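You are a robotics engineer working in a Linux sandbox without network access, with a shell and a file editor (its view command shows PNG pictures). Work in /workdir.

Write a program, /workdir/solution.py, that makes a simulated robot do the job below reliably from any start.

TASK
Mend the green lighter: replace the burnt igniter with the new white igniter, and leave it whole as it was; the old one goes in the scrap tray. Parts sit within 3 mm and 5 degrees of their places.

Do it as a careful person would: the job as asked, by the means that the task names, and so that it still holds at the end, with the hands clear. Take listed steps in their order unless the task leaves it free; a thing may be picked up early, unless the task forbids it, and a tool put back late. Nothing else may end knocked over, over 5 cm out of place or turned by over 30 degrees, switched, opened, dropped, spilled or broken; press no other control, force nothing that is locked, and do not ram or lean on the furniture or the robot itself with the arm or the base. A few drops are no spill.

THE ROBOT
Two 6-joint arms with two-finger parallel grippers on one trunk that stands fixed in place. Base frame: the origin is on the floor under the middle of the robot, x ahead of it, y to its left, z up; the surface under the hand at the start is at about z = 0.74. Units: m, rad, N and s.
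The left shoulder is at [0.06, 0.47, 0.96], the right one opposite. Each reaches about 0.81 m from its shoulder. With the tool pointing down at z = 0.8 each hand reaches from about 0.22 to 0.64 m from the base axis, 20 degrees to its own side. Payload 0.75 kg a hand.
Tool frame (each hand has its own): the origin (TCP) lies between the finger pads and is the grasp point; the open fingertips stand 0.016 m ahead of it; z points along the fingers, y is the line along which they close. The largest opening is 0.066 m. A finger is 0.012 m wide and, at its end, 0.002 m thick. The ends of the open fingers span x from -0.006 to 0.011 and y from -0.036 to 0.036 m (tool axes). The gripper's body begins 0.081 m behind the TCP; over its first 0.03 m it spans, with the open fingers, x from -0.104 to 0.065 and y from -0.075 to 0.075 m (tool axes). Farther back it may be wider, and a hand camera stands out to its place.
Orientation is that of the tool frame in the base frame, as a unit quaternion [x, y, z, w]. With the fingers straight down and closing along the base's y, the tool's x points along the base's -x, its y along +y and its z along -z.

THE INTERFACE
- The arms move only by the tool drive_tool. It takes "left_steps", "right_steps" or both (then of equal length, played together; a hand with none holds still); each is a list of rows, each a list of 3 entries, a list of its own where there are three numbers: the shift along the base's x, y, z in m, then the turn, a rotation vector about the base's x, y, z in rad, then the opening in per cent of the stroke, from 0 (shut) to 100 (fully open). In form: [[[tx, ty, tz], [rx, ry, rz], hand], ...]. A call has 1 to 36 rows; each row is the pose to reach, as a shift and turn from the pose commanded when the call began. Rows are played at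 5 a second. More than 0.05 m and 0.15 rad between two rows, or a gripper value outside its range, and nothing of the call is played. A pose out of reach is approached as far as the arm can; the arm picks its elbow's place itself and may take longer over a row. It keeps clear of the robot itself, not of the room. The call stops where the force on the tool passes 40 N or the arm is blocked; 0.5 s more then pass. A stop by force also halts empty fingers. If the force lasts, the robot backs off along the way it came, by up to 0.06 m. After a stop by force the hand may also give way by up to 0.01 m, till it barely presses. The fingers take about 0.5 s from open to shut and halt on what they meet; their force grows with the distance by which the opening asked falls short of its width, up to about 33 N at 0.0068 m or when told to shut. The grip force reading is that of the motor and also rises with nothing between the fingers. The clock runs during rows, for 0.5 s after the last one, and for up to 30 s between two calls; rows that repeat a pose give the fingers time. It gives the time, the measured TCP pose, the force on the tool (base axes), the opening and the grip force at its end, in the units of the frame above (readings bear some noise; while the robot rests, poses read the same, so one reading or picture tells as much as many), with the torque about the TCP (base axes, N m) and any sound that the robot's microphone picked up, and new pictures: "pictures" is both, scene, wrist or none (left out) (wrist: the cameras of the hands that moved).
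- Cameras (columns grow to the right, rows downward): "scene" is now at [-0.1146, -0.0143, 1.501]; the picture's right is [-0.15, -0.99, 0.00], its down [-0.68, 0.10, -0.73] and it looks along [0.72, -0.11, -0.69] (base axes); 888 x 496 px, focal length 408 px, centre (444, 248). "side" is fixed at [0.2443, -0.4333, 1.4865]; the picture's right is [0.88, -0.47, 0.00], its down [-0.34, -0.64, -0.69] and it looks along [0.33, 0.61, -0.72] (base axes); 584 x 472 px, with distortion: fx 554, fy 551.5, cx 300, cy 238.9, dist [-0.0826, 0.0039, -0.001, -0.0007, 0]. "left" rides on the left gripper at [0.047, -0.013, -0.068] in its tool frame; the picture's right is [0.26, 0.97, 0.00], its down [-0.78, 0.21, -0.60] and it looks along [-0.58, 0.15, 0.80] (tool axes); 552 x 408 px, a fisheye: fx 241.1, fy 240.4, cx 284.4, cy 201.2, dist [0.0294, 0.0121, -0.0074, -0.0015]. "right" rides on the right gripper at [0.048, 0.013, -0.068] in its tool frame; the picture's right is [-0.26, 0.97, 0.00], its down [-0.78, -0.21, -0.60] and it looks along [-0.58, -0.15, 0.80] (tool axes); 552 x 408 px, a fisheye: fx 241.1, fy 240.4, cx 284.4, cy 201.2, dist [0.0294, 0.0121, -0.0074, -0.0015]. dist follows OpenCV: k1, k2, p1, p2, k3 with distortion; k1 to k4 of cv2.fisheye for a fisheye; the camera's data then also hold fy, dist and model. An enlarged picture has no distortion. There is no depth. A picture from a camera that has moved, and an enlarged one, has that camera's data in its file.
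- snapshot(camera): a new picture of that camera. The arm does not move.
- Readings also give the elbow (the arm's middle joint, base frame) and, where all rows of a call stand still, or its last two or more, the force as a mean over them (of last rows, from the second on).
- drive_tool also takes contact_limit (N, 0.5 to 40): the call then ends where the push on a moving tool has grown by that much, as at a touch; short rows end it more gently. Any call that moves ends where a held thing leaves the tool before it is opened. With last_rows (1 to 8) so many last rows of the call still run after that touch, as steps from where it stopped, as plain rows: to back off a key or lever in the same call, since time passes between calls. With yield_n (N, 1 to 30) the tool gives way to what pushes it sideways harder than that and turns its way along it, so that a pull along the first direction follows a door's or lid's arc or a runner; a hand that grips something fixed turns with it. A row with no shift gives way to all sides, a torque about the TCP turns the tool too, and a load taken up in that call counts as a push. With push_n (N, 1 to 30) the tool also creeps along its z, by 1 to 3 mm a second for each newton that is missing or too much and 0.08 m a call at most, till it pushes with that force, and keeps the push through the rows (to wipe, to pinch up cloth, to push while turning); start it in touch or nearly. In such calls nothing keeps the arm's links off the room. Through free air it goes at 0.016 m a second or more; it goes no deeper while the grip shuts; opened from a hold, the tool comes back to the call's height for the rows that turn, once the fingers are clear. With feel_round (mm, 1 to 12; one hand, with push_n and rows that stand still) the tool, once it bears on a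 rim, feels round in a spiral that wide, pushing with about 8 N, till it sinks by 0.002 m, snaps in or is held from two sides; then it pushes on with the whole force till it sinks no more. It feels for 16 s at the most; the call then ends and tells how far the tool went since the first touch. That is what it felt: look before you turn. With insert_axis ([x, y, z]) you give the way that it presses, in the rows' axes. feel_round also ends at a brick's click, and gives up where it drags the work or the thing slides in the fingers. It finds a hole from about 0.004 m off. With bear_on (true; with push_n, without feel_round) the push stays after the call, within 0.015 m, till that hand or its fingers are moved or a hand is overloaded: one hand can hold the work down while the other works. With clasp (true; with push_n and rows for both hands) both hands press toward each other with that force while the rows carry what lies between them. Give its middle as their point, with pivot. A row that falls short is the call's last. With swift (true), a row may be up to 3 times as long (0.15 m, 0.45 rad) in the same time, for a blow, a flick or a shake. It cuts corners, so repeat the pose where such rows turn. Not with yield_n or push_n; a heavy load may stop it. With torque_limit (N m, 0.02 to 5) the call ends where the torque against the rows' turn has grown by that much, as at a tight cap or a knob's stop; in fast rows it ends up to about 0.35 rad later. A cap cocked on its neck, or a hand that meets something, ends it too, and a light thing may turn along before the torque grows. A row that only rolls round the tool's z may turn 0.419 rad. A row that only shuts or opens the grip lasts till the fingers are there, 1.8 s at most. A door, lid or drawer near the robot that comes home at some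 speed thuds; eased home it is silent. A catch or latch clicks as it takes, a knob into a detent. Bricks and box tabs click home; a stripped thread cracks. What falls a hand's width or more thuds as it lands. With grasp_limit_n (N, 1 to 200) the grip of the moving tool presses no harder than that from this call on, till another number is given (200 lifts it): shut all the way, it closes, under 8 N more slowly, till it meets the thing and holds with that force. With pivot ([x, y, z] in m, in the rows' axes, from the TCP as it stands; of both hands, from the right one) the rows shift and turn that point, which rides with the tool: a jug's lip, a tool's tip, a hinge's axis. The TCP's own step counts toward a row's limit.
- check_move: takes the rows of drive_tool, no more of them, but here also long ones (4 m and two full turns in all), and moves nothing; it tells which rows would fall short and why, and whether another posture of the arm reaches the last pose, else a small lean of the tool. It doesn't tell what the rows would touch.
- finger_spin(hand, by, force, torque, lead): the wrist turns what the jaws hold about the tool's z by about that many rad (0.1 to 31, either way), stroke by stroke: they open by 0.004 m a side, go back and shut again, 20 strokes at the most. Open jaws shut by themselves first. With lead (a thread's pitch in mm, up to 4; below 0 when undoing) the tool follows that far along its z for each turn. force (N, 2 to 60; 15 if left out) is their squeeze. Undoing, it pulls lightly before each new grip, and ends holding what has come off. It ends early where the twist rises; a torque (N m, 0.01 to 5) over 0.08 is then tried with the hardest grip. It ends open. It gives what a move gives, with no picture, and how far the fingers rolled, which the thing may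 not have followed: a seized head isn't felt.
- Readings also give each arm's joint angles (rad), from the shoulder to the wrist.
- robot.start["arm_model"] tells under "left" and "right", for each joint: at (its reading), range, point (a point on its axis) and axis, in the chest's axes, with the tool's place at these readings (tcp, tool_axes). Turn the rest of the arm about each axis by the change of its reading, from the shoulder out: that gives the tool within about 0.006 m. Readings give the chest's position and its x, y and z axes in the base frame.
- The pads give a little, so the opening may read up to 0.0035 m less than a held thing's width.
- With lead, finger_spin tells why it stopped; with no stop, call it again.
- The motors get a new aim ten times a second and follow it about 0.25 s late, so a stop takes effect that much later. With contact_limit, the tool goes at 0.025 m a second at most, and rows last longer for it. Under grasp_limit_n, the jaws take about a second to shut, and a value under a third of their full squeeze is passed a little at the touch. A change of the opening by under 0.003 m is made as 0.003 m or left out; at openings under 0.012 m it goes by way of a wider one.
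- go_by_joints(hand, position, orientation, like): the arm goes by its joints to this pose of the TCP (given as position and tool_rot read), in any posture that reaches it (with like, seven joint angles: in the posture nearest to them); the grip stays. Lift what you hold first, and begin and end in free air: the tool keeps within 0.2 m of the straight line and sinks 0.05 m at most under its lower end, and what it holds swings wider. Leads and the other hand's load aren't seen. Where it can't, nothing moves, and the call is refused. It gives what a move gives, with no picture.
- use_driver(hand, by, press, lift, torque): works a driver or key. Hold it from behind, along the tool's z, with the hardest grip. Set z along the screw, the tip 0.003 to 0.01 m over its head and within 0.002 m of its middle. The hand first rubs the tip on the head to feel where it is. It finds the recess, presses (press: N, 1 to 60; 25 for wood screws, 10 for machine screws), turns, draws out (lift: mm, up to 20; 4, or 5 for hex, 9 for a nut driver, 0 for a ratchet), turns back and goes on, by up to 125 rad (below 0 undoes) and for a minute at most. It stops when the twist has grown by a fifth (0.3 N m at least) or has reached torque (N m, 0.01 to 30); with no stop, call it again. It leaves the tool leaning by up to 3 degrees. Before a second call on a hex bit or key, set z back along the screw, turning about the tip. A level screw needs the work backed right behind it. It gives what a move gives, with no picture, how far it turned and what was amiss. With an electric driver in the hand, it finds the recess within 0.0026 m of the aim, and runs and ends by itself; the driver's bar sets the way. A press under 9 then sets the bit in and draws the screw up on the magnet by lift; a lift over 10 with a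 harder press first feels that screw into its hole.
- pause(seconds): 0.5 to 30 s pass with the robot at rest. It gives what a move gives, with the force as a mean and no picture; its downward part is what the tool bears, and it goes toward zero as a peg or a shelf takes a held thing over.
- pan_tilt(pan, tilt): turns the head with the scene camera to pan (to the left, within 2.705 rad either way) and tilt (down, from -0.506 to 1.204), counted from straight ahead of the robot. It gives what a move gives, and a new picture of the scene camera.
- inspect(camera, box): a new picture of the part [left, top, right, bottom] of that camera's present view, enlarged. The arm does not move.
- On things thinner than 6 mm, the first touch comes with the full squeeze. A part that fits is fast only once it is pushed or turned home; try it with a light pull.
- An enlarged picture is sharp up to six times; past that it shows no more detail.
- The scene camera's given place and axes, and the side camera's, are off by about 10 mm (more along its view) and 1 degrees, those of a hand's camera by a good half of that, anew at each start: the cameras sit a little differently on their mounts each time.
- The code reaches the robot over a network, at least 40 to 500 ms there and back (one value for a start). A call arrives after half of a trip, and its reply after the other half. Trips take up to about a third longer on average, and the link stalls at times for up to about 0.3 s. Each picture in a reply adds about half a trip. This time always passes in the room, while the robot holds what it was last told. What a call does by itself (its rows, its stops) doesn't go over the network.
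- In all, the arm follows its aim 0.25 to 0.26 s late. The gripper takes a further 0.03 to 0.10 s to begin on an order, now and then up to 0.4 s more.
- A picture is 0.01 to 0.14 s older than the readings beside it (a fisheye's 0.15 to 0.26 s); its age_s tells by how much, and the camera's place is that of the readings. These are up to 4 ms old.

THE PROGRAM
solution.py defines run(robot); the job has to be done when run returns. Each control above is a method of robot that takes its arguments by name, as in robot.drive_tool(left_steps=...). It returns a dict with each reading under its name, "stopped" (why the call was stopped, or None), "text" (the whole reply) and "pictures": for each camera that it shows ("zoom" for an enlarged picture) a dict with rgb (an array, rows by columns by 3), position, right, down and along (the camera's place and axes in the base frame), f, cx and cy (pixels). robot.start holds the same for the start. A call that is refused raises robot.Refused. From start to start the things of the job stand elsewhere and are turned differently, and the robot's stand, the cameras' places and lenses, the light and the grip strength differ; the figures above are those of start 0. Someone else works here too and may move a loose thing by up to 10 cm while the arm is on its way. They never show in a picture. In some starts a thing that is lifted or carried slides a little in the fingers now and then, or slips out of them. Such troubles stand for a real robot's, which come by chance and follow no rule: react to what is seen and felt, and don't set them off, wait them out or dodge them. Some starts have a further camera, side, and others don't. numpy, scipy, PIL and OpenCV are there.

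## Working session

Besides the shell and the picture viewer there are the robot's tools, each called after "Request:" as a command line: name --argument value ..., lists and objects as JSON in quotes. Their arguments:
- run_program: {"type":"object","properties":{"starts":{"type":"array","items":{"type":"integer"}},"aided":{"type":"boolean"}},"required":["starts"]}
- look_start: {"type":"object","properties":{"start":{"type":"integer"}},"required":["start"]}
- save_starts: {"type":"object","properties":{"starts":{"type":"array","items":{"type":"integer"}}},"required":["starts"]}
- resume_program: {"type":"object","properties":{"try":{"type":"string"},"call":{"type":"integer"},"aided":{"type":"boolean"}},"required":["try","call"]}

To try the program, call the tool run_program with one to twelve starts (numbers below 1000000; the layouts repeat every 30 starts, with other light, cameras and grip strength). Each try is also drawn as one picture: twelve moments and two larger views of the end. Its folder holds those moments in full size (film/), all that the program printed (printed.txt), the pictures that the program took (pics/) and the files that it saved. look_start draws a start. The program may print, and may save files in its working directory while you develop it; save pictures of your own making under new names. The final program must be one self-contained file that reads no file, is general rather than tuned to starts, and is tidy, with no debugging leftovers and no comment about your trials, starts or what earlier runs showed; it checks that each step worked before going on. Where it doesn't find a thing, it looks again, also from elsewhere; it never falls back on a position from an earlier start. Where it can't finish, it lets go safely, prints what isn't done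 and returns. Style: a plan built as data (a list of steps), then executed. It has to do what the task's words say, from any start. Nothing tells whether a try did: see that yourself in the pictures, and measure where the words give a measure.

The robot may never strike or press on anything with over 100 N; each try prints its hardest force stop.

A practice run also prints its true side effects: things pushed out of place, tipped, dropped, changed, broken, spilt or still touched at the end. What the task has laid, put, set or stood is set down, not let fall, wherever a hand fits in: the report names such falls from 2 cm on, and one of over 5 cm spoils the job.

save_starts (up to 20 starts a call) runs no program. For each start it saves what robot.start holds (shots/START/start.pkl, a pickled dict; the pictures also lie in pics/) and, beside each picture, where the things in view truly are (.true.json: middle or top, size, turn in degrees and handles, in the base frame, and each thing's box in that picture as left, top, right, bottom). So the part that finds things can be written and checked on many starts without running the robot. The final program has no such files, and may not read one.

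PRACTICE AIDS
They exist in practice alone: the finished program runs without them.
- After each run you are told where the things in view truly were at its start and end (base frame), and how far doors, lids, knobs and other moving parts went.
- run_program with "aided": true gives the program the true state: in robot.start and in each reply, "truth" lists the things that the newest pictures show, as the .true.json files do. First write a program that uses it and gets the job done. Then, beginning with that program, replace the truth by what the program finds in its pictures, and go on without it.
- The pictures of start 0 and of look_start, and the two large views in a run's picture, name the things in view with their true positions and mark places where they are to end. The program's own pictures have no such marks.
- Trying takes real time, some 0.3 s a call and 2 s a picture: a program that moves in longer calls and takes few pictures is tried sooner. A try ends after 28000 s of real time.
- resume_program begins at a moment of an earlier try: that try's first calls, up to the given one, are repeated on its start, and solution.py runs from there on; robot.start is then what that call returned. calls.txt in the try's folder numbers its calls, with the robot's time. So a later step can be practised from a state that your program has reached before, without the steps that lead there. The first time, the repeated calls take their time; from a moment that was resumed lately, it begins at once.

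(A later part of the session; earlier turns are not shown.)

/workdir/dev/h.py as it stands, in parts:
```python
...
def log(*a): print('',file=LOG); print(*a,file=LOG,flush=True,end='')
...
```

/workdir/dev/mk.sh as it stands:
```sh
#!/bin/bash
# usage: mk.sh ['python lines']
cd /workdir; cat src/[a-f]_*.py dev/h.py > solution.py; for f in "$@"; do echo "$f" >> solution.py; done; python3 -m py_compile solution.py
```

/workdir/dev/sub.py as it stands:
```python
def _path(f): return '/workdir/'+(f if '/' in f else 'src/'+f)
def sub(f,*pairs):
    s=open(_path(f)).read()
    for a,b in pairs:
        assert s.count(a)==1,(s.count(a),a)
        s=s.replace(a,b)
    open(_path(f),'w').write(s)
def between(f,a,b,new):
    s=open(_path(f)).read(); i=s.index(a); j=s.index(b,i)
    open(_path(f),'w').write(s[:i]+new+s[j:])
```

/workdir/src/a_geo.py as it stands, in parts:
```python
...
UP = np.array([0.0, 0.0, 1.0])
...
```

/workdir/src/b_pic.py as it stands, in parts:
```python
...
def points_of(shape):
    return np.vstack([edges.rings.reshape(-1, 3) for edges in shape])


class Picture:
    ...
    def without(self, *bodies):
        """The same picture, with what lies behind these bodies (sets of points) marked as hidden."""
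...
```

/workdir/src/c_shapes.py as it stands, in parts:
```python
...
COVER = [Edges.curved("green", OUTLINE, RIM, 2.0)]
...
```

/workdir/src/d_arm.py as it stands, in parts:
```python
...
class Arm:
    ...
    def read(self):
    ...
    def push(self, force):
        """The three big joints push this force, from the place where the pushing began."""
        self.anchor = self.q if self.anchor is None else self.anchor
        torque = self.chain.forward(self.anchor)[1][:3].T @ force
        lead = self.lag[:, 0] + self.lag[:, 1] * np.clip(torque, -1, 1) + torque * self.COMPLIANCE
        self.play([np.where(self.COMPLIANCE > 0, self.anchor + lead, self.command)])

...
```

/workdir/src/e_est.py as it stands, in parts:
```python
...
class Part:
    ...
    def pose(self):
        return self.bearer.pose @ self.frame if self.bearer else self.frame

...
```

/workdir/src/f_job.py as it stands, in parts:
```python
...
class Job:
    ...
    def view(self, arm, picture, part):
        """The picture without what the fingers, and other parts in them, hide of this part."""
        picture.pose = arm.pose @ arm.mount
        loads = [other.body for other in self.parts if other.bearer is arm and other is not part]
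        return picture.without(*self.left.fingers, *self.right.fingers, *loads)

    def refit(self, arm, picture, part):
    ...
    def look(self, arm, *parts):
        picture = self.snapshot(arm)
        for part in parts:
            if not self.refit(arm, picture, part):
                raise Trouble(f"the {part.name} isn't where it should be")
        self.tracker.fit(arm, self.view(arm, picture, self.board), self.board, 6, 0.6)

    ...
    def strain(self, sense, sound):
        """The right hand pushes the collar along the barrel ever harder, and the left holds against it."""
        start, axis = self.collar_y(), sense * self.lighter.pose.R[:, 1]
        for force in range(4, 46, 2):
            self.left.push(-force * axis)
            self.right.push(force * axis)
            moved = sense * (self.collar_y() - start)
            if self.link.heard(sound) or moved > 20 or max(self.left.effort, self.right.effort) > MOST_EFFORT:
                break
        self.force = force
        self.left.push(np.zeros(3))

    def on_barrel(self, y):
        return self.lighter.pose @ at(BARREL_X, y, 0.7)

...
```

```bash
cd /workdir; ls runs | tail -12; awk '/=== 10 /{c++} c>=1' runs/065_start32/log.txt | cut -c1-230 | head -130
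```

```text
060_start16
060_start17
061_start16
062_start16
063_start16
064_start12
065_start18
065_start19
065_start30
065_start31
065_start32
065_start33
=== 10 push the collar home (call 291)
  #292 t334 L n15 tip[332.8 341.2 906.8] F[9 -2 -1] w15.4  e[-18 -13 12 31 1 -43] miss [2.8 1.2 6.8 0.6 -2.4 1.2] 
  #293 t337 R n13 tip[364.0 -26.5 833.3] F[-7 -9 0] w65.8  e[-8 18 -4 50 -10 -53] miss [-2.4 -4.8 -19.8 -1.9 1.1 0.3] 
    fit[152] #294 R board r11 ok 0.88 n44 chi0 d[-1.2 -0.1 -1.0 -0.1 0.1 0.1] tipd[0.8 0.3 0.5] 
    seek lighter 0.98 [362.1 -49.0 740.0][0.0 0.0 -3.8]
    fit[153] #294 R lighter r4 ok 0.99 n156 chi0 d[0.1 -0.9 -0.4 -0.0 -0.1 0.9] tipd[0.0 0.3 0.4] [362.1 -49.6 740.0][-0.0 -0.0 -2.9]
  #295 t340 R n8 tip[363.4 -199.8 852.2] F[8 5 -4] w65.8  e[-15 1 5 64 -11 -77] miss [1.5 0.5 9.2 0.3 -1.0 -0.4] 
    fit[154] #296 R board r11 ok 1.00 n51 chi0 d[0.5 -0.2 -0.0 0.0 0.1 -0.1] tipd[0.0 -0.1 -0.0] 
    seek collar 0.85 [348.2 -170.1 740.0][0.0 0.0 -2.6]
    fit[155] #296 R collar r4 ok 0.98 n84 chi0 d[0.3 -0.4 -0.4 -0.0 -0.0 -0.1] tipd[-0.1 0.0 0.4] [348.5 -170.5 740.0][0.0 0.0 -2.7]
  #297 t342 R n6 tip[332.6 -296.3 905.0] F[8 3 -3] w65.8  e[-19 9 12 46 -9 -66] miss [2.6 3.7 5.0 0.8 -0.9 0.3] 
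  #298 t345 L n13 tip[364.0 55.6 837.5] F[-8 8 1] w66.1  e[-8 3 -7 38 -4 -37] miss [-1.3 6.0 -15.5 1.7 1.0 -0.2] 
    fit[156] #299 L board r11 ok 1.00 n88 chi0 d[0.3 -0.1 0.2 -0.1 -0.0 0.0] tipd[-0.3 0.2 -0.1] 
    seek lighter 0.98 [361.1 -49.5 740.0][0.0 0.0 -3.8]
    fit[157] #299 L lighter r4 ok 0.99 n172 chi1 d[1.3 0.3 -1.7 0.2 0.0 0.7] tipd[-0.4 -0.4 1.4] [362.0 -50.0 740.0][0.0 -0.0 -3.2]
  #300 t347 L n4 tip[365.2 3.8 797.0] F[-8 9 3] w66.1  e[-4 2 -3 41 -22 -40] miss [0.9 1.8 -0.0 0.3 0.4 -0.1] 
    fit[158] #301 L lighter r4 ok 0.99 n183 chi0 d[-0.0 -0.5 -0.1 0.0 0.0 -0.1] tipd[-0.1 0.1 0.0] [361.9 -50.4 740.0][0.0 0.0 -3.3]
    fit[159] #301 L board r6 ok 1.00 n55 chi0 d[0.1 -0.1 0.0 0.0 -0.0 -0.0] tipd[-0.0 -0.0 0.0] 
  #302 t349 L n2 tip[365.7 2.0 774.1] F[3 -2 3] w66.1  e[-1 1 19 42 -31 -40] miss [1.4 0.5 1.1 0.1 0.2 -0.0] 
    fit[160] #303 L lighter r4 ok 0.99 n183 chi0 d[0.1 0.3 0.0 0.0 0.1 0.0] tipd[-0.1 -0.0 -0.0] [362.0 -50.2 740.0][0.0 0.0 -3.2]
    fit[161] #303 L board r6 ok 1.00 n43 chi0 d[-0.0 0.0 -0.0 -0.0 0.0 0.0] tipd[-0.0 0.0 -0.0] 
  #304 t350 L n2 tip[365.0 2.4 760.8] F[2 -3 3] w66.1  e[-1 4 11 40 -22 -43] miss [0.7 0.6 0.8 -0.1 -0.0 0.3] 
  #305 t351 L n2 tip[364.4 1.4 750.0] F[-7 9 3] w66.1  e[-2 -2 3 44 -27 -42] miss [0.1 -0.4 -1.0 0.1 -0.0 -0.2] 
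  #306 t352 L n2 tip[364.8 2.2 746.8] F[3 -3 3] w66.1  e[-3 3 12 49 -18 -49] miss [0.5 0.5 -0.2 0.1 -0.3 0.2] 
    fit[162] #307 L lighter r4 ok 1.00 n162 chi0 d[0.1 0.1 -0.1 0.0 0.0 0.0] tipd[-0.0 -0.0 0.1] [362.1 -50.2 740.0][0.0 0.0 -3.2]
    fit[163] #307 L board r6 ok 1.00 n28 chi0 d[-0.0 0.1 -0.1 -0.0 0.0 0.0] tipd[-0.1 0.0 -0.0] 
  #308 t354 L n5 tip[364.4 1.7 746.6] F[5 -2 7] w49.3  e[-3 2 10 42 -16 -47]
  #309 t357 R n11 tip[350.6 -94.7 790.2] F[-5 -6 3] w65.8  e[-10 27 -5 88 -22 -91] miss [-2.7 -10.0 -14.8 -2.6 1.0 -0.1] 
    fit[164] #310 R lighter r4 ok 0.96 n52 chi1 d[0.1 0.0 0.6 0.0 -0.1 0.5] tipd[-0.0 -0.0 -0.5] [362.0 -50.2 740.0][0.0 0.0 -2.8]
    fit[165] #310 R board r6 ok 1.00 n14 chi0 d[0.0 0.1 0.1 -0.0 -0.0 0.0] tipd[-0.1 0.0 -0.0] 
  #311 t359 R n5 tip[351.3 -169.7 803.0] F[8 6 -3] w40.9  e[-18 1 -1 95 -2 -108] miss [2.9 0.7 5.0 0.4 -1.2 -0.7] 
    fit[166] #312 R collar r4 ok 0.99 n85 chi0 d[-0.1 -0.9 -0.3 -0.0 -0.0 0.6] tipd[0.1 0.4 0.3] [348.5 -170.8 740.0][0.0 0.0 -2.1]
    fit[167] #312 R board r6 ok 0.69 n18 chi0 d[0.4 -0.1 0.2 0.0 -0.0 -0.0] tipd[-0.2 -0.0 -0.1] 
  #313 t360 R n3 tip[348.1 -173.5 772.7] F[0 0 2] w40.9  e[-16 44 -7 99 3 -109] miss [-0.1 -2.6 -1.2 -0.3 -0.1 -0.2] 
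    fit[168] #314 R collar r4 ok 0.93 n80 chi0 d[0.1 -0.0 -0.1 -0.0 -0.0 -0.4] tipd[-0.0 0.0 0.1] [348.4 -170.8 740.0][0.0 0.0 -2.5]
    fit[169] #314 R board r6 ok 0.88 n14 chi0 d[0.2 0.0 0.1 0.0 -0.0 -0.0] tipd[-0.2 -0.0 -0.0] 
  #315 t361 R n2 tip[345.6 -173.9 758.3] F[-5 -4 5] w40.9  e[-10 40 -14 116 -5 -128] miss [-2.6 -3.1 -2.7 -0.6 0.7 -0.1] 
  #316 t362 R n2 tip[348.4 -171.9 751.5] F[-3 -2 5] w40.9  e[-11 43 -17 111 6 -121] miss [0.2 -1.1 -0.4 -0.2 -0.3 -0.1] 
  #317 t363 R n2 tip[347.0 -171.4 747.4] F[-6 -2 4] w40.9  e[-12 43 -18 111 7 -125] miss [-1.2 -0.5 -0.6 -0.1 0.1 -0.1] 
    fit[170] #318 R collar r4 ok 0.78 n67 chi0 d[0.0 0.0 -0.3 -0.0 -0.0 0.1] tipd[-0.0 0.0 0.3] [348.2 -170.8 740.0][0.0 0.0 -2.4]
    fit[171] #318 R board r6 NO 1.00 n11 chi0 d[0.0 0.0 0.0 -0.0 0.0 -0.0] tipd[0.0 0.0 0.0] 
  #319 t365 R n5 tip[347.2 -170.8 747.8] F[-4 -3 4] w23.5  e[-12 42 -17 107 6 -121]
    fit[172] #320 L lighter(held) r4 ok 1.00 n151 chi0 d[-0.1 -0.7 -0.0 -0.0 -0.2 -0.6] tipd[0.0 0.0 0.0] [361.8 -50.7 740.0][-0.0 -0.2 -3.3]
    fit[173] #320 L board r6 ok 1.00 n14 chi0 d[0.1 -0.1 0.1 -0.0 -0.0 -0.0] tipd[-0.1 0.0 -0.1] 
  #321 t367 R n3 tip[349.1 -133.1 747.3] F[-6 -6 6] w23.5  e[-7 43 -19 118 0 -124] miss [-0.2 -2.9 -1.2 -0.4 0.2 0.0] 
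  #322 t368 R n3 tip[349.5 -103.8 747.5] F[-6 -5 3] w23.5  e[-13 40 -15 123 5 -133] miss [-1.3 1.4 -1.0 -0.1 0.1 0.1] 
  #323 t369 R n2 tip[351.0 -98.1 747.4] F[-6 -6 4] w23.5  e[-9 37 -16 107 2 -117] miss [-0.1 0.1 -1.0 0.2 0.3 0.0] touch
  #324 t370 R n2 tip[351.9 -94.2 747.3] F[-7 -11 7] w23.5  e[-5 38 -19 108 1 -116] miss [0.4 -1.9 -1.2 0.1 0.4 -0.1] touch
  #325 t371 R n2 tip[354.5 -92.0 747.5] F[-9 -17 9] w23.5  e[2 40 -19 117 -8 -117] miss [2.5 -4.8 -0.9 -0.1 0.3 -0.1] touch
  #326 t372 R n2 tip[354.4 -81.7 747.8] F[-5 -6 5] w23.5  e[-8 38 -16 102 2 -114] miss [0.3 0.1 -0.4 0.4 0.3 -0.1] touch
  #327 t373 L n2 tip[365.2 3.0 746.6] F[-1 4 -5] w49.0  e[5 -34 -3 50 -12 -59]
  #328 t374 R n2 tip[353.2 -81.1 748.1] F[-4 -9 -2] w23.5  e[-5 5 -18 107 -5 -113]
  #329 t375 L n2 tip[365.0 3.0 747.1] F[5 4 -6] w49.0  e[9 -40 -4 53 -13 -52]
  #330 t376 R n2 tip[353.2 -80.8 748.6] F[0 -7 -3] w23.5  e[-2 -2 -19 110 -5 -111]
  #331 t377 L n2 tip[365.1 3.7 748.2] F[5 4 -6] w49.0  e[13 -42 -5 63 -18 -61]
  #332 t378 R n2 tip[353.3 -80.6 749.0] F[-2 -9 -4] w23.5  e[0 -5 -19 119 -5 -126]
  #333 t379 L n2 tip[365.0 3.6 748.6] F[3 7 -7] w49.0  e[17 -43 -6 63 -19 -61]
  #334 t380 R n2 tip[353.6 -79.9 749.5] F[1 -9 -3] w23.5  e[4 -7 -19 116 -5 -115]
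  #335 t382 L n2 tip[365.8 4.1 749.3] F[4 9 -5] w49.0  e[23 -42 -7 67 -19 -56]
  #336 t383 R n2 tip[353.7 -79.7 750.0] F[0 -10 -4] w23.5  e[8 -7 -21 114 -5 -114]
  #337 t384 L n2 tip[365.8 4.1 749.8] F[2 13 -6] w49.0  e[27 -43 -8 70 -21 -62]
  #338 t385 R n2 tip[346.8 -71.4 752.3] F[0 -1 -5] w23.5  e[-9 -7 -19 102 -5 -103]
  #339 t386 L n2 tip[358.0 -6.5 756.2] F[2 -8 4] w51.5  e[-25 -5 14 41 -19 -40]
  #340 t388 R n2 tip[349.4 -69.5 753.5] F[1 3 -3] w23.5  e[-15 20 -11 98 2 -107]
  #341 t389 R n5 tip[350.2 -70.6 753.7] F[-4 -2 1] w40.6  e[-10 20 -11 97 -3 -103]
  #342 t390 R n2 tip[348.9 -69.0 764.3] F[2 3 -7] w40.6  e[-10 -7 -11 97 4 -102] miss [-1.3 1.6 -1.4 0.4 0.2 0.5] touch
  #343 t392 R n3 tip[348.4 -66.2 792.8] F[3 3 -5] w40.6  e[-11 -10 -7 91 -6 -99] miss [-1.8 4.4 -0.2 0.7 0.6 0.8] 
  #344 t393 L n2 tip[364.6 -0.6 754.8] F[6 -4 0] w51.5  e[-5 -20 6 49 -17 -56]
  #345 t394 L n5 tip[364.3 -0.5 754.7] F[5 -4 -2] w66.1  e[-6 -19 5 53 -17 -56]
  #346 t396 L n2 tip[364.7 -0.4 766.4] F[-1 1 -5] w66.1  e[-6 -42 6 45 -16 -41] miss [0.3 0.1 -0.3 0.1 -0.1 0.0] touch
  #347 t397 L n3 tip[364.9 -1.6 794.2] F[-3 3 -6] w66.1  e[-6 -41 2 40 -17 -38] miss [0.6 -1.1 1.2 -0.2 -0.1 -0.0] 
   TRUTH white ign [373 33 755] y-89 t0 | green cas [367 24 760] y-89 t0 | nose coll [362 -63 753] y-179 t90 | scrap tra [485 -135 762] y-90 t0 | green lig [368 -31 749] y-89 t0 | red trigg [370 -6 753] y-89 t0 | gas tank [365 59 
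   force 14
!!! TROUBLE the collar doesn't snap on
=== 10 push the collar home (call 347)
  #348 t401 L n16 tip[334.2 336.1 909.3] F[10 -2 -2] w66.1  e[-14 -14 17 27 -5 -42] miss [4.2 -3.9 9.3 -0.8 -2.2 0.3] 
  #349 t402 R n4 tip[361.8 -20.5 851.0] F[-8 -8 1] w66.1  e[-11 25 -8 58 -11 -61] miss [-4.3 2.9 -2.0 0.7 1.0 1.2] 
    fit[174] #350 R board r11 ok 0.91 n51 chi0 d[-0.5 -0.5 -0.5 -0.1 0.1 0.0] tipd[0.4 0.4 0.1] 
    seek lighter 0.98 [362.8 -32.1 740.0][0.0 0.0 -1.3]
    fit[175] #350 R lighter r4 ok 0.99 n162 chi1 d[0.6 0.9 0.4 0.0 -0.1 1.4] tipd[0.2 -0.2 -0.4] [363.4 -31.5 740.0][-0.0 -0.0 0.1]
  #351 t404 R n5 tip[352.6 -103.2 846.5] F[7 8 -3] w66.1  e[-17 -15 14 74 -19 -80] miss [2.8 1.5 3.5 0.1 -0.3 -0.2] 
    fit[176] #352 R board r11 ok 1.00 n26 chi0 d[-0.1 0.0 -0.1 -0.0 0.0 -0.0] tipd[0.1 -0.0 0.0] 
    seek collar 0.77 [373.8 -6.5 740.0][0.0 0.0 -84.9]
    fit[177] #352 R collar r4 NO 0.49 n42 chi1 d[-0.0 0.0 -0.0 0.0 0.0 -0.0] tipd[0.0 0.0 0.0] 
    fit[178] #352 R collar r11 NO 0.48 n41 chi0 d[-0.0 0.0 -0.0 0.0 0.0 -0.0] tipd[0.0 0.0 0.0] 
    fit[179] #352 R collar r24 NO 0.48 n41 chi0 d[-0.0 0.0 -0.0 0.0 0.0 -0.0] tipd[0.0 0.0 0.0] 
  #353 t407 R n5 tip[330.7 -126.8 916.4] F[7 7 -2] w66.1  e[-16 -16 24 62 -22 -69] miss [0.9 2.9 3.4 0.5 0.0 0.2] 
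    fit[180] #354 R board r11 ok 0.97 n30 chi1 d[-1.1 -0.1 -0.8 -0.0 0.1 0.0] tipd[0.6 0.2 0.2] 
    seek collar 0.75 [357.8 -60.9 740.0][0.0 0.0 -2.6]
    fit[181] #354 R collar r4 ok 0.71 n61 chi0 d[0.3 1.9 0.3 0.0 0.0 -0.1] tipd[0.0 -0.3 -0.2] [358.1 -59.3 740.0][-0.0 -0.0 -2.7]
  #355 t410 R n8 tip[328.9 -296.9 907.4] F[8 3 -4] w66.1  e[-21 15 10 51 -13 -71] miss [-1.1 3.1 7.4 1.0 -1.4 -0.2] 
  #356 t413 L n13 tip[360.0 74.1 837.6] F[-8 8 0] w66.1  e[-4 4 -9 30 -8 -30] miss [-3.4 6.3 -15.4 1.6 1.3 -0.2] 
    fit[182] #357 L board r11 ok 1.00 n89 chi0 d[-0.1 0.0 -0.1 -0.0 0.0 0.0] tipd[0.1 0.1 0.0] 
    seek lighter 0.98 [364.8 -31.5 740.0][0.0 0.0 1.3]
    fit[183] #357 L lighter r4 ok 1.00 n171 chi1 d[-1.6 -0.4 -0.2 0.0 -0.0 -1.3] tipd[0.0 0.1 0.1] [363.2 -31.9 740.0][0.0 -0.0 -0.1]
  #358 t415 L n4 tip[363.0 22.2 795.9] F[-6 8 2] w66.1  e[-3 4 -8 41 -19 -39] miss [0.3 2.1 -1.1 0.5 0.1 0.1] 
    fit[184] #359 L lighter r4 ok 0.99 n183 chi0 d[0.2 -0.3 -0.2 0.0 0.1 -0.1] tipd[-0.1 0.0 0.2] [363.4 -32.3 740.0][0.0 0.0 -0.1]
    fit[185] #359 L board r6 ok 1.00 n53 chi0 d[0.3 -0.1 0.1 0.0 -0.0 -0.0] tipd[-0.2 -0.0 -0.0] 
  #360 t416 L n2 tip[361.8 20.9 771.4] F[0 1 5] w66.1  e[-4 1 9 49 -25 -46] miss [-1.0 1.3 -1.6 0.5 0.1 -0.3] 
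    fit[186] #361 L lighter r4 ok 0.99 n183 chi1 d[-0.4 0.0 0.3 0.0 0.1 -0.0] tipd[-0.1 0.1 -0.3] [362.9 -32.3 740.0][0.0 0.0 -0.1]
    fit[187] #361 L board r6 ok 1.00 n39 chi1 d[-0.3 -0.1 0.0 0.0 -0.0 -0.0] tipd[0.4 0.0 0.0] 
  #362 t418 L n2 tip[362.2 19.1 759.9] F[2 -2 3] w66.1  e[-6 3 7 46 -18 -48] miss [-0.5 -0.6 -0.1 -0.1 -0.0 0.1] 
  #363 t418 L n2 tip[363.2 20.0 751.7] F[1 -4 4] w66.1  e[-8 5 5 40 -16 -39] miss [0.5 0.2 0.7 -0.2 -0.1 -0.0] 
  #364 t420 L n2 tip[363.0 20.2 748.1] F[-5 6 4] w66.1  e[-5 8 -11 52 -16 -53] miss [0.3 0.5 1.1 0.2 -0.2 0.3] 
    fit[188] #365 L lighter r4 ok 1.00 n165 chi0 d[0.2 -0.0 -0.1 0.0 0.0 0.1] tipd[-0.0 -0.0 0.1] [363.4 -32.3 740.0][0.0 0.0 -0.0]
    fit[189] #365 L board r6 ok 1.00 n24 chi0 d[-0.1 0.1 -0.1 -0.0 0.0 0.0] tipd[0.0 0.0 0.0] 
  #366 t422 L n5 tip[363.6 18.7 748.3] F[-8 8 3] w49.3  e[-5 5 -6 48 -16 -51]
  #367 t425 R n12 tip[354.9 -77.2 786.5] F[-6 -6 3] w66.1  e[-10 27 -12 68 -9 -73] miss [-1.6 -9.9 -18.5 -2.1 0.7 -0.1] 
    fit[190] #368 R lighter r4 ok 0.98 n52 chi1 d[1.9 -0.6 0.4 0.1 -0.1 0.2] tipd[-1.1 0.2 -0.3] [364.1 -32.8 740.0][0.0 0.0 0.1]
    fit[191] #368 R board r6 ok 1.00 n19 chi0 d[-0.4 -0.1 -0.1 -0.0 0.0 0.0] tipd[0.2 0.2 -0.0] 
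  #369 t426 R n3 tip[359.3 -60.3 800.0] F[1 0 -4] w40.9  e[-7 -12 -6 82 -21 -87] miss [1.2 -1.2 2.0 -0.2 0.3 -0.3] 
    fit[192] #370 R collar r4 NO 0.44 n38 chi0 d[0.0 -0.0 0.0 0.0 0.0 0.0] tipd[0.0 0.0 0.0] 
    fit[193] #370 R collar r11 NO 0.44 n38 chi0 d[0.0 -0.0 0.0 0.0 0.0 0.0] tipd[0.0 0.0 0.0] 
    fit[194] #370 R collar r24 NO 0.44 n38 chi0 d[0.0 -0.0 0.0 0.0 0.0 0.0] tipd[0.0 0.0 0.0] 
   TRUTH white ign [374 31 755] y-89 t0 | green cas [369 23 760] y-90 t0 | nose coll [363 -65 753] y-179 t90 | scrap tra [485 -135 762] y-90 t0 | green lig [369 -33 749] y-89 t0 | red trigg [371 -8 754] y-89 t0 | gas tank [365 59 
!!! TROUBLE the collar isn't where it should be
  #371 t428 L n5 tip[364.9 17.9 748.4] F[-4 4 1] w61.3  e[-5 3 -2 51 -14 -50]
  #372 t429 L n2 tip[364.7 18.6 759.5] F[-3 1 -6] w61.3  e[-5 -40 -1 45 -17 -44] miss [-0.3 0.7 -0.8 0.3 0.1 -0.3] touch
  #373 t430 L n3 tip[365.5 17.3 795.2] F[-2 2 -4] w61.3  e[-5 -36 -2 45 -21 -45] miss [0.6 -0.6 2.2 0.1 -0.1 -0.3] 
=== 10 push the collar home (call 373)
  #374 t434 L n15 tip[335.1 335.6 910.7] F[10 -3 -2] w61.3  e[-17 -9 16 32 -6 -44] miss [5.1 -4.4 10.7 -0.8 -2.5 -0.1] 
  #375 t436 R n4 tip[363.0 -1.3 849.5] F[-6 -9 0] w66.1  e[-6 18 -4 49 -13 -53] miss [-1.3 2.0 -3.5 0.5 0.6 0.8] 
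    fit[195] #376 R board r11 ok 0.89 n55 chi0 d[-0.6 0.2 -0.6 0.0 0.1 -0.0] tipd[0.5 -0.2 0.3] 
    seek lighter 0.98 [365.7 -32.6 740.0][0.0 0.0 1.3]
    fit[196] #376 R lighter r4 ok 0.99 n183 chi1 d[-1.2 -0.7 -0.3 -0.0 -0.1 -1.4] tipd[0.2 0.1 0.3] [364.6 -33.1 740.0][-0.0 -0.0 -0.1]
  #377 t438 R n5 tip[358.4 -93.1 846.8] F[7 7 -3] w66.1  e[-15 -16 9 67 -19 -74] miss [0.2 1.1 3.8 -0.0 -0.4 -0.1] 
    fit[197] #378 R board r11 ok 1.00 n33 chi0 d[0.4 0.0 0.2 0.0 -0.0 -0.0] tipd[-0.2 -0.1 -0.1] 
    seek collar 0.82 [357.4 -63.2 740.0][0.0 0.0 -2.6]
    fit[198] #378 R collar r4 NO 0.67 n58 chi1 d[0.0 0.0 0.0 -0.0 -0.0 -0.0] tipd[0.0 0.0 0.0] 
    fit[199] #378 R collar r11 ok 0.62 n53 chi0 d[-0.1 1.9 0.1 -0.0 0.0 -7.4] tipd[0.0 -0.1 -0.1] [357.3 -61.3 740.0][-0.0 -0.0 -9.9]
```

```bash
cd /workdir; for r in runs/059_start1* runs/06[0-5]_start*; do [ -f $r/log.txt ] && echo $r $(grep -E '^(===|   force)' $r/log.txt | awk '/===/{s=$2} /force/{printf "%s:f%s ", s,$2}'); done
```

```text
runs/059_start10 2:f12 3:f6 9:f6 10:f10
runs/059_start11 2:f18 3:f8 9:f10 10:f14
runs/059_start12 2:f26 3:f8 9:f12 10:f22
runs/059_start13 2:f24 3:f8 9:f4 10:f18
runs/059_start14 2:f10 3:f8 9:f14 10:f16
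runs/059_start15 2:f24 3:f10 9:f14 10:f24
runs/060_start16 2:f14 3:f6
runs/060_start17 2:f22 3:f6 9:f6 10:f18
runs/061_start16
runs/062_start16
runs/063_start16 9:f10 10:f8
runs/064_start12 10:f18
runs/065_start18 2:f18 3:f8 9:f8 10:f16
runs/065_start19 2:f12 3:f12 9:f14 10:f10
runs/065_start30 2:f14 3:f6 9:f10 10:f18
runs/065_start31 2:f20 3:f6 9:f8 10:f18
runs/065_start32 2:f18 3:f10 9:f12 10:f14
runs/065_start33 2:f22 3:f6 9:f12 10:f18
```

```bash
cd /workdir; python3 dev/ov.py 065_start32 3 3 166 177 181 192 198 199; cat dev/ov.py | head -40
```

```text
"""python3 dev/ov.py run cols scale fit-idx...   (overlay of logged fits -> /tmp/m.png)"""
import sys,glob,json,pickle
for f in sorted(glob.glob('/workdir/src/[a-f]_*.py')): exec(open(f).read())
np.set_printoptions(precision=4, suppress=True, linewidth=170)
def load(run):
    dd=glob.glob('/workdir/runs/%s*'%run)[0]; L=pickle.load(open(dd+'/looks.pkl','rb')); J=[(f,json.load(open(f))) for f in sorted(glob.glob(dd+'/pics/*[t].json'))]; k=0
    for l in L:
        for j in range(k,len(J)):
            if J[j][0].endswith(l['hand']+'.json') and np.allclose(J[j][1]['position'],l['position'],atol=1e-6): l['file']=J[j][0].replace('.json','.png'); l['data']=J[j][1]; k=j; break
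    return L
def pic(l):
    p=Picture(dict(l['data'],rgb=cv2.imread(l['file'])[:,:,::-1])); p.pose=Pose(*l['cam']); p.clear=np.unpackbits(l['clear'])[:p.clear.size].reshape(p.clear.shape); return p
def shape(l): return [Edges(*e) for e in l['shape']]
def draw(p,sets,s=2,crop=True):
    im=cv2.resize(p.rgb.astype(np.uint8),None,fx=s,fy=s,interpolation=cv2.INTER_CUBIC); U=[]
    for shape,pose in sets:
        for e in shape:
            X,sl,off,f=p.measure(e,pose,2); U+=list(p.project(X))
            for u,o,ff in zip(p.project(X),off,f): cv2.circle(im,tuple(np.round(((u+0.5)*s-0.5)*8).astype(int).tolist()),8,(255,255,0) if ff and abs(o)<1 else (255,0,255),-1,cv2.LINE_AA,3)
    if crop and U:
        a=(np.maximum(np.min(U,0)-40,0)*s).astype(int); b=((np.max(U,0)+40)*s).astype(int); im=im[a[1]:b[1],a[0]:b[0]]
    return np.ascontiguousarray(im)
def top(p,pose,x0,x1,y0,y1,z,res):
    X,Y=np.meshgrid(np.arange(x1,x0,-res),np.arange(y1,y0,-res),indexing='ij')
    uv=p.project(pose(np.stack([X,Y,np.full_like(X,z,dtype=float)],-1)*MM)).astype(np.float32)
    im=cv2.remap(p.rgb,uv[...,0],uv[...,1],cv2.INTER_CUBIC).clip(0,255).astype(np.uint8)
    for y in range(int(np.ceil(y0/10))*10,int(y1)+1,10): c=int((y1-y)/res); cv2.line(im,(c,0),(c,10),(255,255,0),1); cv2.putText(im,str(y),(c+2,22),0,0.4,(255,255,0),1)
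    for x in range(int(np.ceil(x0/5))*5,int(x1)+1,5): r=int((x1-x)/res); cv2.line(im,(0,r),(10,r),(255,255,0),1); cv2.putText(im,str(x),(12,r+4),0,0.4,(255,255,0),1)
    return im
def sheet(ims,cols,out='/tmp/m.png'):
    h=max(i.shape[0] for i in ims); w=max(i.shape[1] for i in ims); ims=[np.pad(i,((0,h-i.shape[0]),(0,w-i.shape[1]),(0,0))) for i in ims]
    while len(ims)%cols: ims.append(ims[0]*0)
    cv2.imwrite(out,np.vstack([np.hstack(ims[i:i+cols]) for i in range(0,len(ims),cols)])[:,:,::-1])
if __name__=='__main__' and len(sys.argv)>4:
    L=load(sys.argv[1]); ims=[]
    for i in sys.argv[4:]:
        l=L[int(i.rstrip('f'))]; im=draw(pic(l),[(shape(l),Pose(*l['pose']))],float(sys.argv[3]),not i.endswith('f')); cv2.putText(im,i,(4,14),0,0.5,(0,255,255),1); ims.append(im)
    sheet(ims,int(sys.argv[2]))
```

View /tmp/m.png

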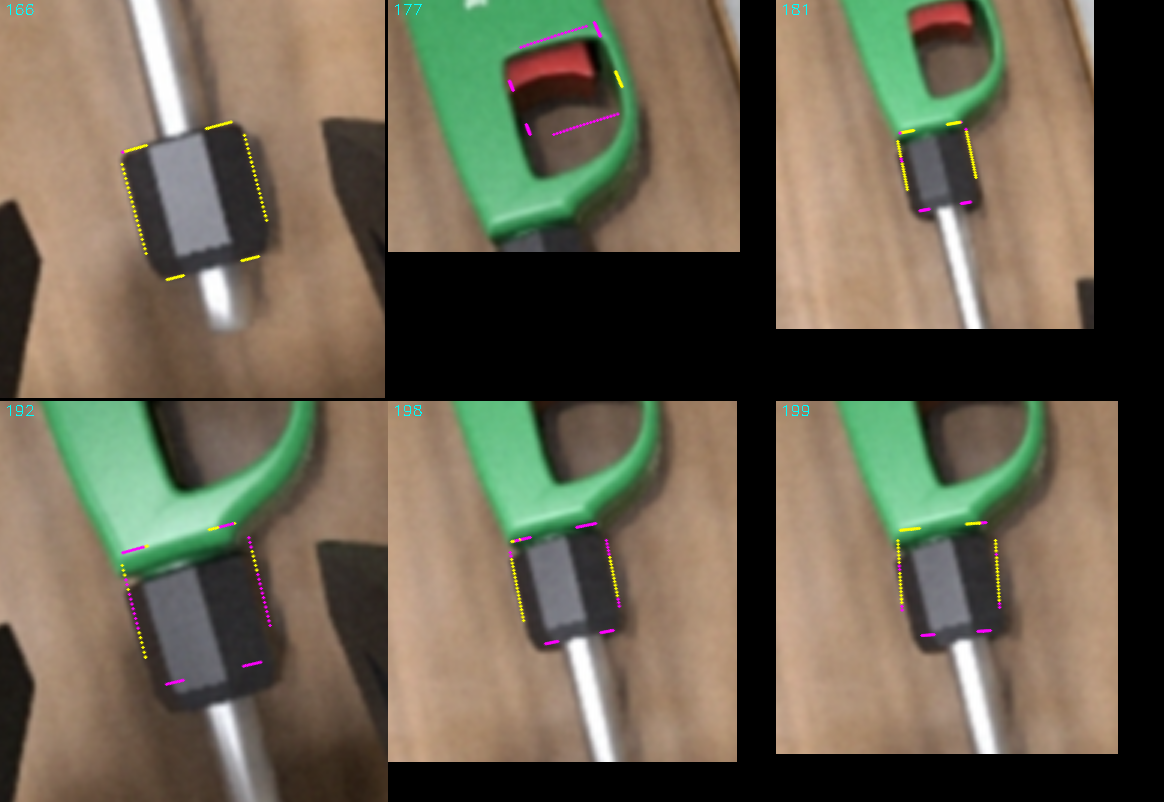

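```bash
cd /workdir; python3 - <<'E'
exec(open('dev/sub.py').read())
sub('f_job.py',
('''        """The picture without what the fingers, and other parts in them, hide of this part."""
        picture.pose = arm.pose @ arm.mount
        loads = [other.body for other in self.parts if other.bearer is arm and other is not part]
        return picture.without(*self.left.fingers, *self.right.fingers, *loads)
''','''        """The picture without the fingers, other parts in them, and the case's edges next to the collar's."""
        picture.pose = arm.pose @ arm.mount
        bodies = [other.body for other in self.parts if other.bearer is arm and other is not part]
        if part is self.collar:
            bodies.append(self.lighter.pose(points_of(COVER)))
        return picture.without(*self.left.fingers, *self.right.fingers, *bodies)
'''),
('''        self.left.push(np.zeros(3))

    def on_barrel''','''        self.left.push(np.zeros(3))
        self.look(self.left, self.lighter)

    def on_barrel'''))
E
bash dev/mk.sh "RESUME=('065_start32',10)" && echo ok
```

```text
ok
```

Request:
resume_program --try "065_start32" --call 291 --aided true

```text
start 32: the program ran to its end; ended at 440 s after 97 calls; force stops 0; side effects: none; picture: runs/066_start32/film.png
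truly, at the start (base frame, m): white igniter middle [0.485, 0.285, 0.757], turned -90.0 degrees; green case cover middle [0.572, 0.202, 0.771], turned -90.0 degrees; nose collar middle [0.565, 0.116, 0.764], turned 88.0 degrees; scrap tray top [0.485, -0.135, 0.755], turned -90.0 degrees; scrap tray middle [0.485, -0.135, 0.762], turned -90.0 degrees; gas lighter board middle [0.555, 0.12, 0.745], turned -90.0 degrees; green lighter middle [0.572, 0.146, 0.76], turned -90.0 degrees
truly, at the end (base frame, m): white igniter middle [0.58, 0.212, 0.766], turned -90.0 degrees; red trigger middle [0.577, 0.174, 0.764], turned -89.0 degrees; green case cover middle [0.574, 0.204, 0.771], turned -90.0 degrees; nose collar middle [0.568, 0.118, 0.764], turned 180.0 degrees; burnt igniter middle [0.49, -0.129, 0.761], turned -89.0 degrees; scrap tray top [0.485, -0.135, 0.755], turned -90.0 degrees; scrap tray middle [0.485, -0.135, 0.762], turned -90.0 degrees; green lighter middle [0.575, 0.148, 0.76], turned -90.0 degrees; gas lighter board middle [0.555, 0.12, 0.745], turned -90.0 degrees
MENDED
10@291 f24 11@362 12@387 cpu 3
```

```bash
cd /workdir; grep -A60 '#326 ' runs/066_start32/log.txt | cut -c1-200 | head -70
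```

```text
  #326 t371 R n3 tip[354.2 -104.9 748.5] F[-6 -6 4] w23.5  e[-10 36 -16 111 7 -121] miss [-0.2 -0.8 -1.2 -0.1 0.2 0.0] 
  #327 t372 R n2 tip[353.4 -97.0 748.5] F[-6 -5 3] w23.5  e[-13 34 -14 122 4 -134] miss [-1.4 0.1 -1.2 -0.3 0.3 0.0] touch
  #328 t373 R n2 tip[354.4 -93.3 748.4] F[-8 -11 8] w23.5  e[-7 36 -21 103 2 -109] miss [-0.7 -2.2 -1.4 -0.1 0.3 0.1] touch
  #329 t374 R n2 tip[356.1 -86.6 749.0] F[-4 -6 5] w23.5  e[-5 35 -18 90 2 -99] miss [-0.2 -1.0 -0.5 0.3 0.5 0.0] touch
  #330 t375 R n2 tip[356.3 -81.4 748.8] F[-7 -8 4] w23.5  e[-8 37 -22 90 4 -100] miss [-2.0 -1.0 -0.7 0.2 0.5 0.1] touch
  #331 t376 L n2 tip[367.5 3.9 746.9] F[-4 8 -4] w49.3  e[4 -36 -1 56 -21 -57]
  #332 t377 R n2 tip[355.8 -80.4 749.3] F[4 -1 -3] w23.5  e[-6 1 -17 98 0 -108]
  #333 t378 L n2 tip[367.9 2.8 747.9] F[7 -1 -6] w49.0  e[8 -42 -1 58 -19 -52]
  #334 t379 R n2 tip[356.0 -81.0 749.7] F[-1 -6 -4] w23.5  e[-1 -6 -16 108 -5 -119]
  #335 t381 L n2 tip[362.7 -2.9 753.2] F[1 2 -6] w50.7  e[1 -38 -2 49 -19 -47]
  #336 t382 R n2 tip[353.4 -77.1 750.9] F[3 -1 -5] w23.5  e[-8 -8 -17 106 0 -111]
  #337 t383 L n2 tip[363.2 -3.0 754.2] F[-2 7 -5] w50.7  e[6 -38 -1 49 -23 -45]
  #338 t384 R n2 tip[353.8 -77.2 751.6] F[1 -5 -5] w23.5  e[-3 -8 -19 107 -1 -113]
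  #339 t385 L n2 tip[363.9 -3.5 754.7] F[6 1 -4] w50.7  e[9 -39 -1 57 -20 -49]
  #340 t386 R n2 tip[353.9 -77.1 751.7] F[0 -6 -5] w23.5  e[-1 -9 -18 119 -1 -123]
  #341 t387 L n2 tip[363.9 -3.6 755.2] F[5 5 -4] w50.7  e[13 -39 -3 61 -19 -54]
  #342 t388 R n2 tip[354.2 -77.2 752.5] F[2 -7 -6] w23.5  e[5 -10 -20 110 -5 -111]
  #343 t389 L n2 tip[364.2 -3.5 755.7] F[6 6 -5] w50.7  e[17 -40 -4 63 -19 -53]
  #344 t390 R n2 tip[354.3 -77.1 753.2] F[0 -8 -5] w23.5  e[9 -10 -21 112 -5 -111]
  #345 t391 L n2 tip[364.2 -3.6 756.3] F[3 10 -5] w50.7  e[22 -39 -7 63 -19 -53]
  #346 t392 R n2 tip[354.4 -76.9 753.6] F[0 -12 -5] w23.5  e[13 -11 -22 114 -6 -114]
  #347 t393 L n2 tip[363.9 -3.2 756.7] F[0 14 -4] w50.7  e[26 -40 -6 65 -24 -55]
  #348 t394 R n2 tip[353.9 -76.6 753.7] F[-2 -14 -3] w23.5  e[15 -12 -23 119 -7 -119]
  #349 t395 L n2 tip[364.1 -3.2 757.2] F[7 9 -4] w50.7  e[31 -41 -6 69 -26 -57]
  #350 t396 R n2 tip[353.9 -76.2 754.0] F[1 -14 -4] w23.5  e[18 -13 -24 119 -7 -121]
  #351 t397 L n2 tip[364.2 -3.1 757.5] F[6 13 -3] w50.7  e[35 -41 -9 70 -25 -57]
  #352 t398 R n2 tip[353.7 -76.0 754.3] F[1 -14 -6] w23.5 heard: snap e[21 -14 -25 121 -8 -122]
  #353 t400 L n3 tip[363.5 -0.6 755.5] F[-5 4 7] w50.4  e[-15 -1 -1 40 -16 -39]
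    fit[24] #354 L lighter(held) r4 NO 0.32 n48 chi1 d[0.0 0.0 0.0 -0.0 -0.0 -0.0] tipd[0.0 0.0 0.0] 
    fit[25] #354 L lighter(held) r11 ok 0.98 n163 chi12 d[-0.1 8.5 -5.7 -0.4 0.5 0.4] tipd[0.0 0.0 0.0] [360.4 -44.1 743.7][-1.1 -0.3 -3.5]
    fit[26] #354 L board r6 ok 1.00 n21 chi1 d[-0.3 0.1 -0.3 0.0 0.1 0.0] tipd[0.2 -0.1 0.2] 
  #355 t401 R n2 tip[353.3 -72.6 755.8] F[0 0 -3] w23.5  e[-11 16 -11 106 -2 -122]
  #356 t403 R n5 tip[353.1 -72.6 756.3] F[-3 -4 -1] w40.6  e[-11 16 -7 113 -9 -120]
  #357 t404 R n2 tip[349.8 -71.7 767.3] F[5 6 -4] w40.6  e[-11 -9 -6 93 -4 -102] miss [-3.3 0.9 -1.0 0.2 0.8 0.5] touch
  #358 t405 R n3 tip[350.5 -68.6 792.6] F[0 0 -6] w40.6  e[-12 -14 -7 77 -4 -81] miss [-2.5 4.0 -0.4 0.7 0.6 1.1] 
  #359 t406 L n2 tip[365.9 2.4 754.3] F[7 -8 -2] w50.1  e[-6 -21 2 43 -14 -42]
  #360 t408 L n5 tip[365.5 2.8 754.0] F[7 -7 -2] w66.1  e[-7 -21 1 44 -14 -42]
  #361 t409 L n2 tip[367.5 0.9 771.4] F[6 -7 -4] w66.1  e[-6 -34 1 44 -13 -41] miss [2.0 -1.9 5.3 -0.6 -0.5 0.1] touch
  #362 t410 L n2 tip[366.0 2.7 794.8] F[-2 2 -6] w66.1  e[-8 -37 -4 50 -11 -48] miss [0.5 -0.1 1.8 -0.1 -0.3 0.2] 
   TRUTH white ign [376 24 755] y-92 t0 | green cas [370 16 760] y-93 t0 | nose coll [360 -70 753] y178 t90 | scrap tra [485 -135 762] y-90 t0 | green lig [368 -40 749] y-92 t0 | red trigg [371 -14 75
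   force 24
=== 11 put the lighter back (call 362)
  #363 t413 R n12 tip[334.5 -292.8 913.5] F[8 3 -3] w40.6  e[-14 9 15 41 -11 -59] miss [4.5 7.2 13.5 2.3 -1.6 0.5] 
  #364 t414 L n5 tip[365.6 53.1 857.6] F[8 -8 -3] w66.1  e[-14 -34 16 40 -14 -44] miss [-1.5 -3.9 4.6 -0.7 -0.2 -0.2] 
    fit[27] #365 L board r11 ok 1.00 n100 chi0 d[0.1 0.2 0.2 0.0 -0.0 -0.0] tipd[0.0 -0.2 -0.1] 
    seek lighter 0.98 [362.8 -40.3 740.0][0.0 0.0 -3.8]
    fit[28] #365 L lighter r4 ok 1.00 n184 chi0 d[0.4 0.3 0.2 -0.0 0.0 0.5] tipd[-0.0 0.0 -0.2] [363.2 -40.0 740.0][0.0 -0.0 -3.3]
  #366 t416 L n4 tip[366.1 14.5 792.3] F[-7 8 3] w66.1  e[-5 0 1 46 -23 -48] miss [0.6 2.5 -4.7 0.5 0.3 -0.0] 
    fit[29] #367 L lighter r4 ok 0.99 n183 chi0 d[0.3 -0.7 -0.1 0.0 0.0 -0.1] tipd[-0.1 0.1 0.1] [363.4 -40.6 740.0][0.0 0.0 -3.4]
    fit[30] #367 L board r6 ok 1.00 n53 chi1 d[0.5 -0.0 0.1 -0.0 -0.0 -0.0] tipd[-0.5 -0.0 -0.0] 
  #368 t418 L n2 tip[364.5 12.6 773.3] F[3 -2 2] w66.1  e[-6 6 7 46 -16 -44] miss [-0.8 1.3 0.3 0.0 -0.2 -0.1] 
    fit[31] #369 L lighter r4 ok 0.99 n183 chi0 d[-0.4 0.2 -0.1 0.0 0.0 0.0] tipd[0.0 -0.0 0.1] [362.5 -40.5 740.0][0.0 0.0 -3.3]
    fit[32] #369 L board r6 ok 1.00 n42 chi1 d[-0.4 0.0 -0.1 0.0 0.0 0.0] tipd[0.4 0.0 0.1] 
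  #370 t419 L n2 tip[364.2 12.4 759.6] F[-7 9 3] w66.1  e[-7 6 -10 45 -16 -50] miss [-1.1 0.9 -0.4 0.1 0.2 0.3] 
  #371 t420 L n2 tip[366.0 12.0 750.4] F[-7 8 4] w66.1  e[-9 1 -2 43 -23 -47] miss [0.7 0.4 -0.7 0.0 0.3 0.1] 
  #372 t421 L n2 tip[365.5 12.2 746.0] F[-1 2 3] w66.1  e[-5 4 5 44 -11 -46] miss [0.2 0.7 -1.0 -0.0 -0.2 0.1] 
    fit[33] #373 L lighter r4 ok 1.00 n162 chi1 d[0.1 0.3 -0.5 0.0 0.0 0.0] tipd[0.1 -0.1 0.5] [363.0 -40.3 740.0][0.0 0.0 -3.3]
    fit[34] #373 L board r6 ok 1.00 n28 chi0 d[-0.1 0.1 -0.1 -0.0 0.0 0.0] tipd[0.0 0.0 0.0] 
  #374 t423 L n5 tip[365.0 11.7 746.2] F[3 -2 5] w49.0  e[-6 4 4 41 -9 -46]
    fit[35] #375 L lighter(held) r4 ok 1.00 n148 chi1 d[-1.0 -0.8 0.5 -0.1 -0.2 -0.5] tipd[0.0 0.0 0.0] [362.0 -41.1 740.5][-0.0 -0.2 -3.8]
    fit[36] #375 L board r6 ok 1.00 n15 chi1 d[0.2 -0.0 0.2 -0.0 -0.0 0.0] tipd[-0.2 0.1 -0.1] 
```

```bash
cd /workdir; cat > dev/rise.py <<'E'
import re,sys,glob
for r in sys.argv[1:]:
    for d in sorted(glob.glob('runs/%s*'%r)):
        try: t=open(d+'/log.txt').read()
        except: continue
        out=[]
        for sec in re.split(r'\n=== ',t)[1:]:
            n=int(sec.split()[0])
            if n not in (2,10): continue
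            rows=re.findall(r'#(\d+) t\d+ ([LR]) n(\d+) tip\[([^\]]*)\] F\[([^\]]*)\] w([\d.]+) (.*)',sec)
            s=''
            for h,w in (('L',49),('R',23.5)):
                z=[(float(x[3].split()[2]),np) for x in rows for np in [float(x[5])] if x[1]==h and abs(float(x[5])-w)<2.6]
                if z: s+=' %s z0 %.1f max %.1f end %.1f w %.1f'%(h,z[0][0],max(a for a,_ in z),z[-1][0],z[-1][1])
            f=re.findall(r'force (\d+)',sec)
            out.append('%d:%s f%s'%(n,s,f))
        print(d[5:],*out,sep=' | ')
E
python3 dev/rise.py 059 065
```

```text
059_start10 | 2: L z0 745.9 max 746.0 end 746.0 w 48.6 R z0 747.8 max 751.5 end 751.5 w 23.4 f['12'] | 10: L z0 746.8 max 749.4 end 749.0 w 49.0 R z0 747.0 max 749.9 end 749.9 w 23.4 f['10']
059_start11 | 2: L z0 747.8 max 747.8 end 747.3 w 48.6 R z0 748.3 max 749.5 end 748.8 w 23.6 f['18'] | 10: L z0 747.0 max 750.6 end 750.5 w 49.0 R z0 747.8 max 752.6 end 752.6 w 23.6 f['14']
059_start12 | 2: L z0 746.5 max 751.0 end 751.0 w 48.4 R z0 747.2 max 752.2 end 752.2 w 23.4 f['26'] | 10: L z0 746.3 max 751.0 end 750.7 w 48.4 R z0 748.1 max 754.1 end 754.1 w 23.8 f['22']
059_start13 | 2: L z0 745.7 max 745.7 end 745.6 w 48.6 R z0 748.0 max 748.3 end 748.3 w 23.4 f['24'] | 10: L z0 747.1 max 752.3 end 750.7 w 48.6 R z0 747.2 max 751.3 end 751.3 w 23.4 f['18']
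059_start14 | 2: L z0 745.7 max 747.2 end 747.2 w 48.3 R z0 747.2 max 753.4 end 753.4 w 23.4 f['10'] | 10: L z0 747.3 max 753.7 end 748.3 w 48.6 R z0 747.9 max 755.0 end 755.0 w 23.4 f['16']
059_start15 | 2: L z0 746.9 max 747.5 end 747.5 w 48.6 R z0 747.9 max 749.1 end 749.1 w 23.5 f['24'] | 10: L z0 747.0 max 752.9 end 750.7 w 48.8 R z0 748.4 max 756.2 end 756.2 w 23.7 f['24']
065_start18 | 2: L z0 747.1 max 748.9 end 748.9 w 48.5 R z0 746.7 max 751.3 end 751.3 w 23.7 f['18'] | 10: L z0 748.3 max 752.9 end 752.0 w 48.8 R z0 748.3 max 753.9 end 753.9 w 23.7 f['16']
065_start19 | 2: L z0 748.0 max 748.6 end 748.6 w 48.4 R z0 747.0 max 750.4 end 750.4 w 23.5 f['12'] | 10: L z0 746.3 max 749.3 end 749.3 w 48.7 R z0 747.9 max 750.4 end 750.4 w 23.5 f['10']
065_start30 | 2: L z0 747.4 max 747.8 end 747.8 w 48.6 R z0 747.6 max 749.9 end 749.9 w 23.4 f['14'] | 10: L z0 746.9 max 752.3 end 751.0 w 48.9 R z0 747.8 max 755.5 end 755.5 w 23.4 f['18']
065_start31 | 2: L z0 748.3 max 748.3 end 748.2 w 48.6 R z0 746.8 max 750.2 end 750.1 w 23.4 f['20'] | 10: L z0 746.7 max 751.3 end 750.4 w 48.6 R z0 747.1 max 755.2 end 755.2 w 23.4 f['18']
065_start32 | 2: L z0 746.2 max 747.8 end 747.8 w 48.7 R z0 748.1 max 752.6 end 752.6 w 23.5 f['18'] | 10: L z0 746.6 max 756.2 end 754.8 w 51.5 R z0 747.8 max 753.5 end 753.5 w 23.5 f['14'] | 10: L z0 748.3 max 748.3 end 748.3 w 49.3 f[] | 10: L z0 747.6 max 747.6 end 747.6 w 49.3 f[] | 10: L z0 745.7 max 745.7 end 745.7 w 49.0 f[] | 10: L z0 746.9 max 746.9 end 746.9 w 49.3 f[] | 10: L z0 746.7 max 746.7 end 746.7 w 49.3 f[]
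065_start33 | 2: L z0 745.9 max 746.2 end 746.2 w 48.4 R z0 747.7 max 750.6 end 750.6 w 23.6 f['22'] | 10: L z0 746.9 max 751.0 end 749.3 w 49.0 R z0 747.0 max 751.0 end 751.0 w 23.6 f['18']
```

```bash
cd /workdir; python3 - <<'E'
exec(open('dev/sub.py').read())
sub('f_job.py',
('''            self.left.push(-force * axis)
            self.right.push(force * axis)
''','''            self.left.push(-force * axis - 3 * UP)
            self.right.push(force * axis - 3 * UP)
'''))
E
cat >> dev/h.py <<'E'
def once(name,fn):
    """test: replace a Job method for its first call"""
    orig=getattr(Job,name)
    def f(s,*a):
        setattr(Job,name,orig); return fn(s,orig,*a)
    setattr(Job,name,f)
E
bash dev/mk.sh "RESUME=('065_start32',10)" "LAST=10" "once('strain',lambda s,o,*a:None)" && echo ok
```

```text
ok
```

Request:
resume_program --try "065_start32" --call 291 --aided true

```text
start 32: the program ran to its end; ended at 443 s after 98 calls; force stops 0; side effects: gl shell was pushed out of place; picture: runs/067_start32/film.png
truly, at the start (base frame, m): white igniter middle [0.485, 0.285, 0.757], turned -90.0 degrees; green case cover middle [0.572, 0.202, 0.771], turned -90.0 degrees; nose collar middle [0.565, 0.116, 0.764], turned 88.0 degrees; scrap tray top [0.485, -0.135, 0.755], turned -90.0 degrees; scrap tray middle [0.485, -0.135, 0.762], turned -90.0 degrees; gas lighter board middle [0.555, 0.12, 0.745], turned -90.0 degrees; green lighter middle [0.572, 0.146, 0.76], turned -90.0 degrees
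truly, at the end (base frame, m): red trigger middle [0.374, -0.025, 0.753], turned -92.0 degrees; green case cover middle [0.373, 0.005, 0.76], turned -94.0 degrees; nose collar middle [0.361, -0.08, 0.753], turned 176.0 degrees; burnt igniter middle [0.49, -0.129, 0.761], turned -89.0 degrees; scrap tray top [0.485, -0.135, 0.755], turned -90.0 degrees; green lighter middle [0.37, -0.05, 0.749], turned -93.0 degrees; scrap tray middle [0.485, -0.135, 0.762], turned -90.0 degrees; gas lighter board middle [0.555, 0.12, 0.745], turned -90.0 degrees; gas lighter leaflet middle [0.811, 0.069, 0.873], turned -93.0 degrees
TROUBLE 10 call 332 the collar doesn't snap on
10@291 f18 11@389 cpu 4
```

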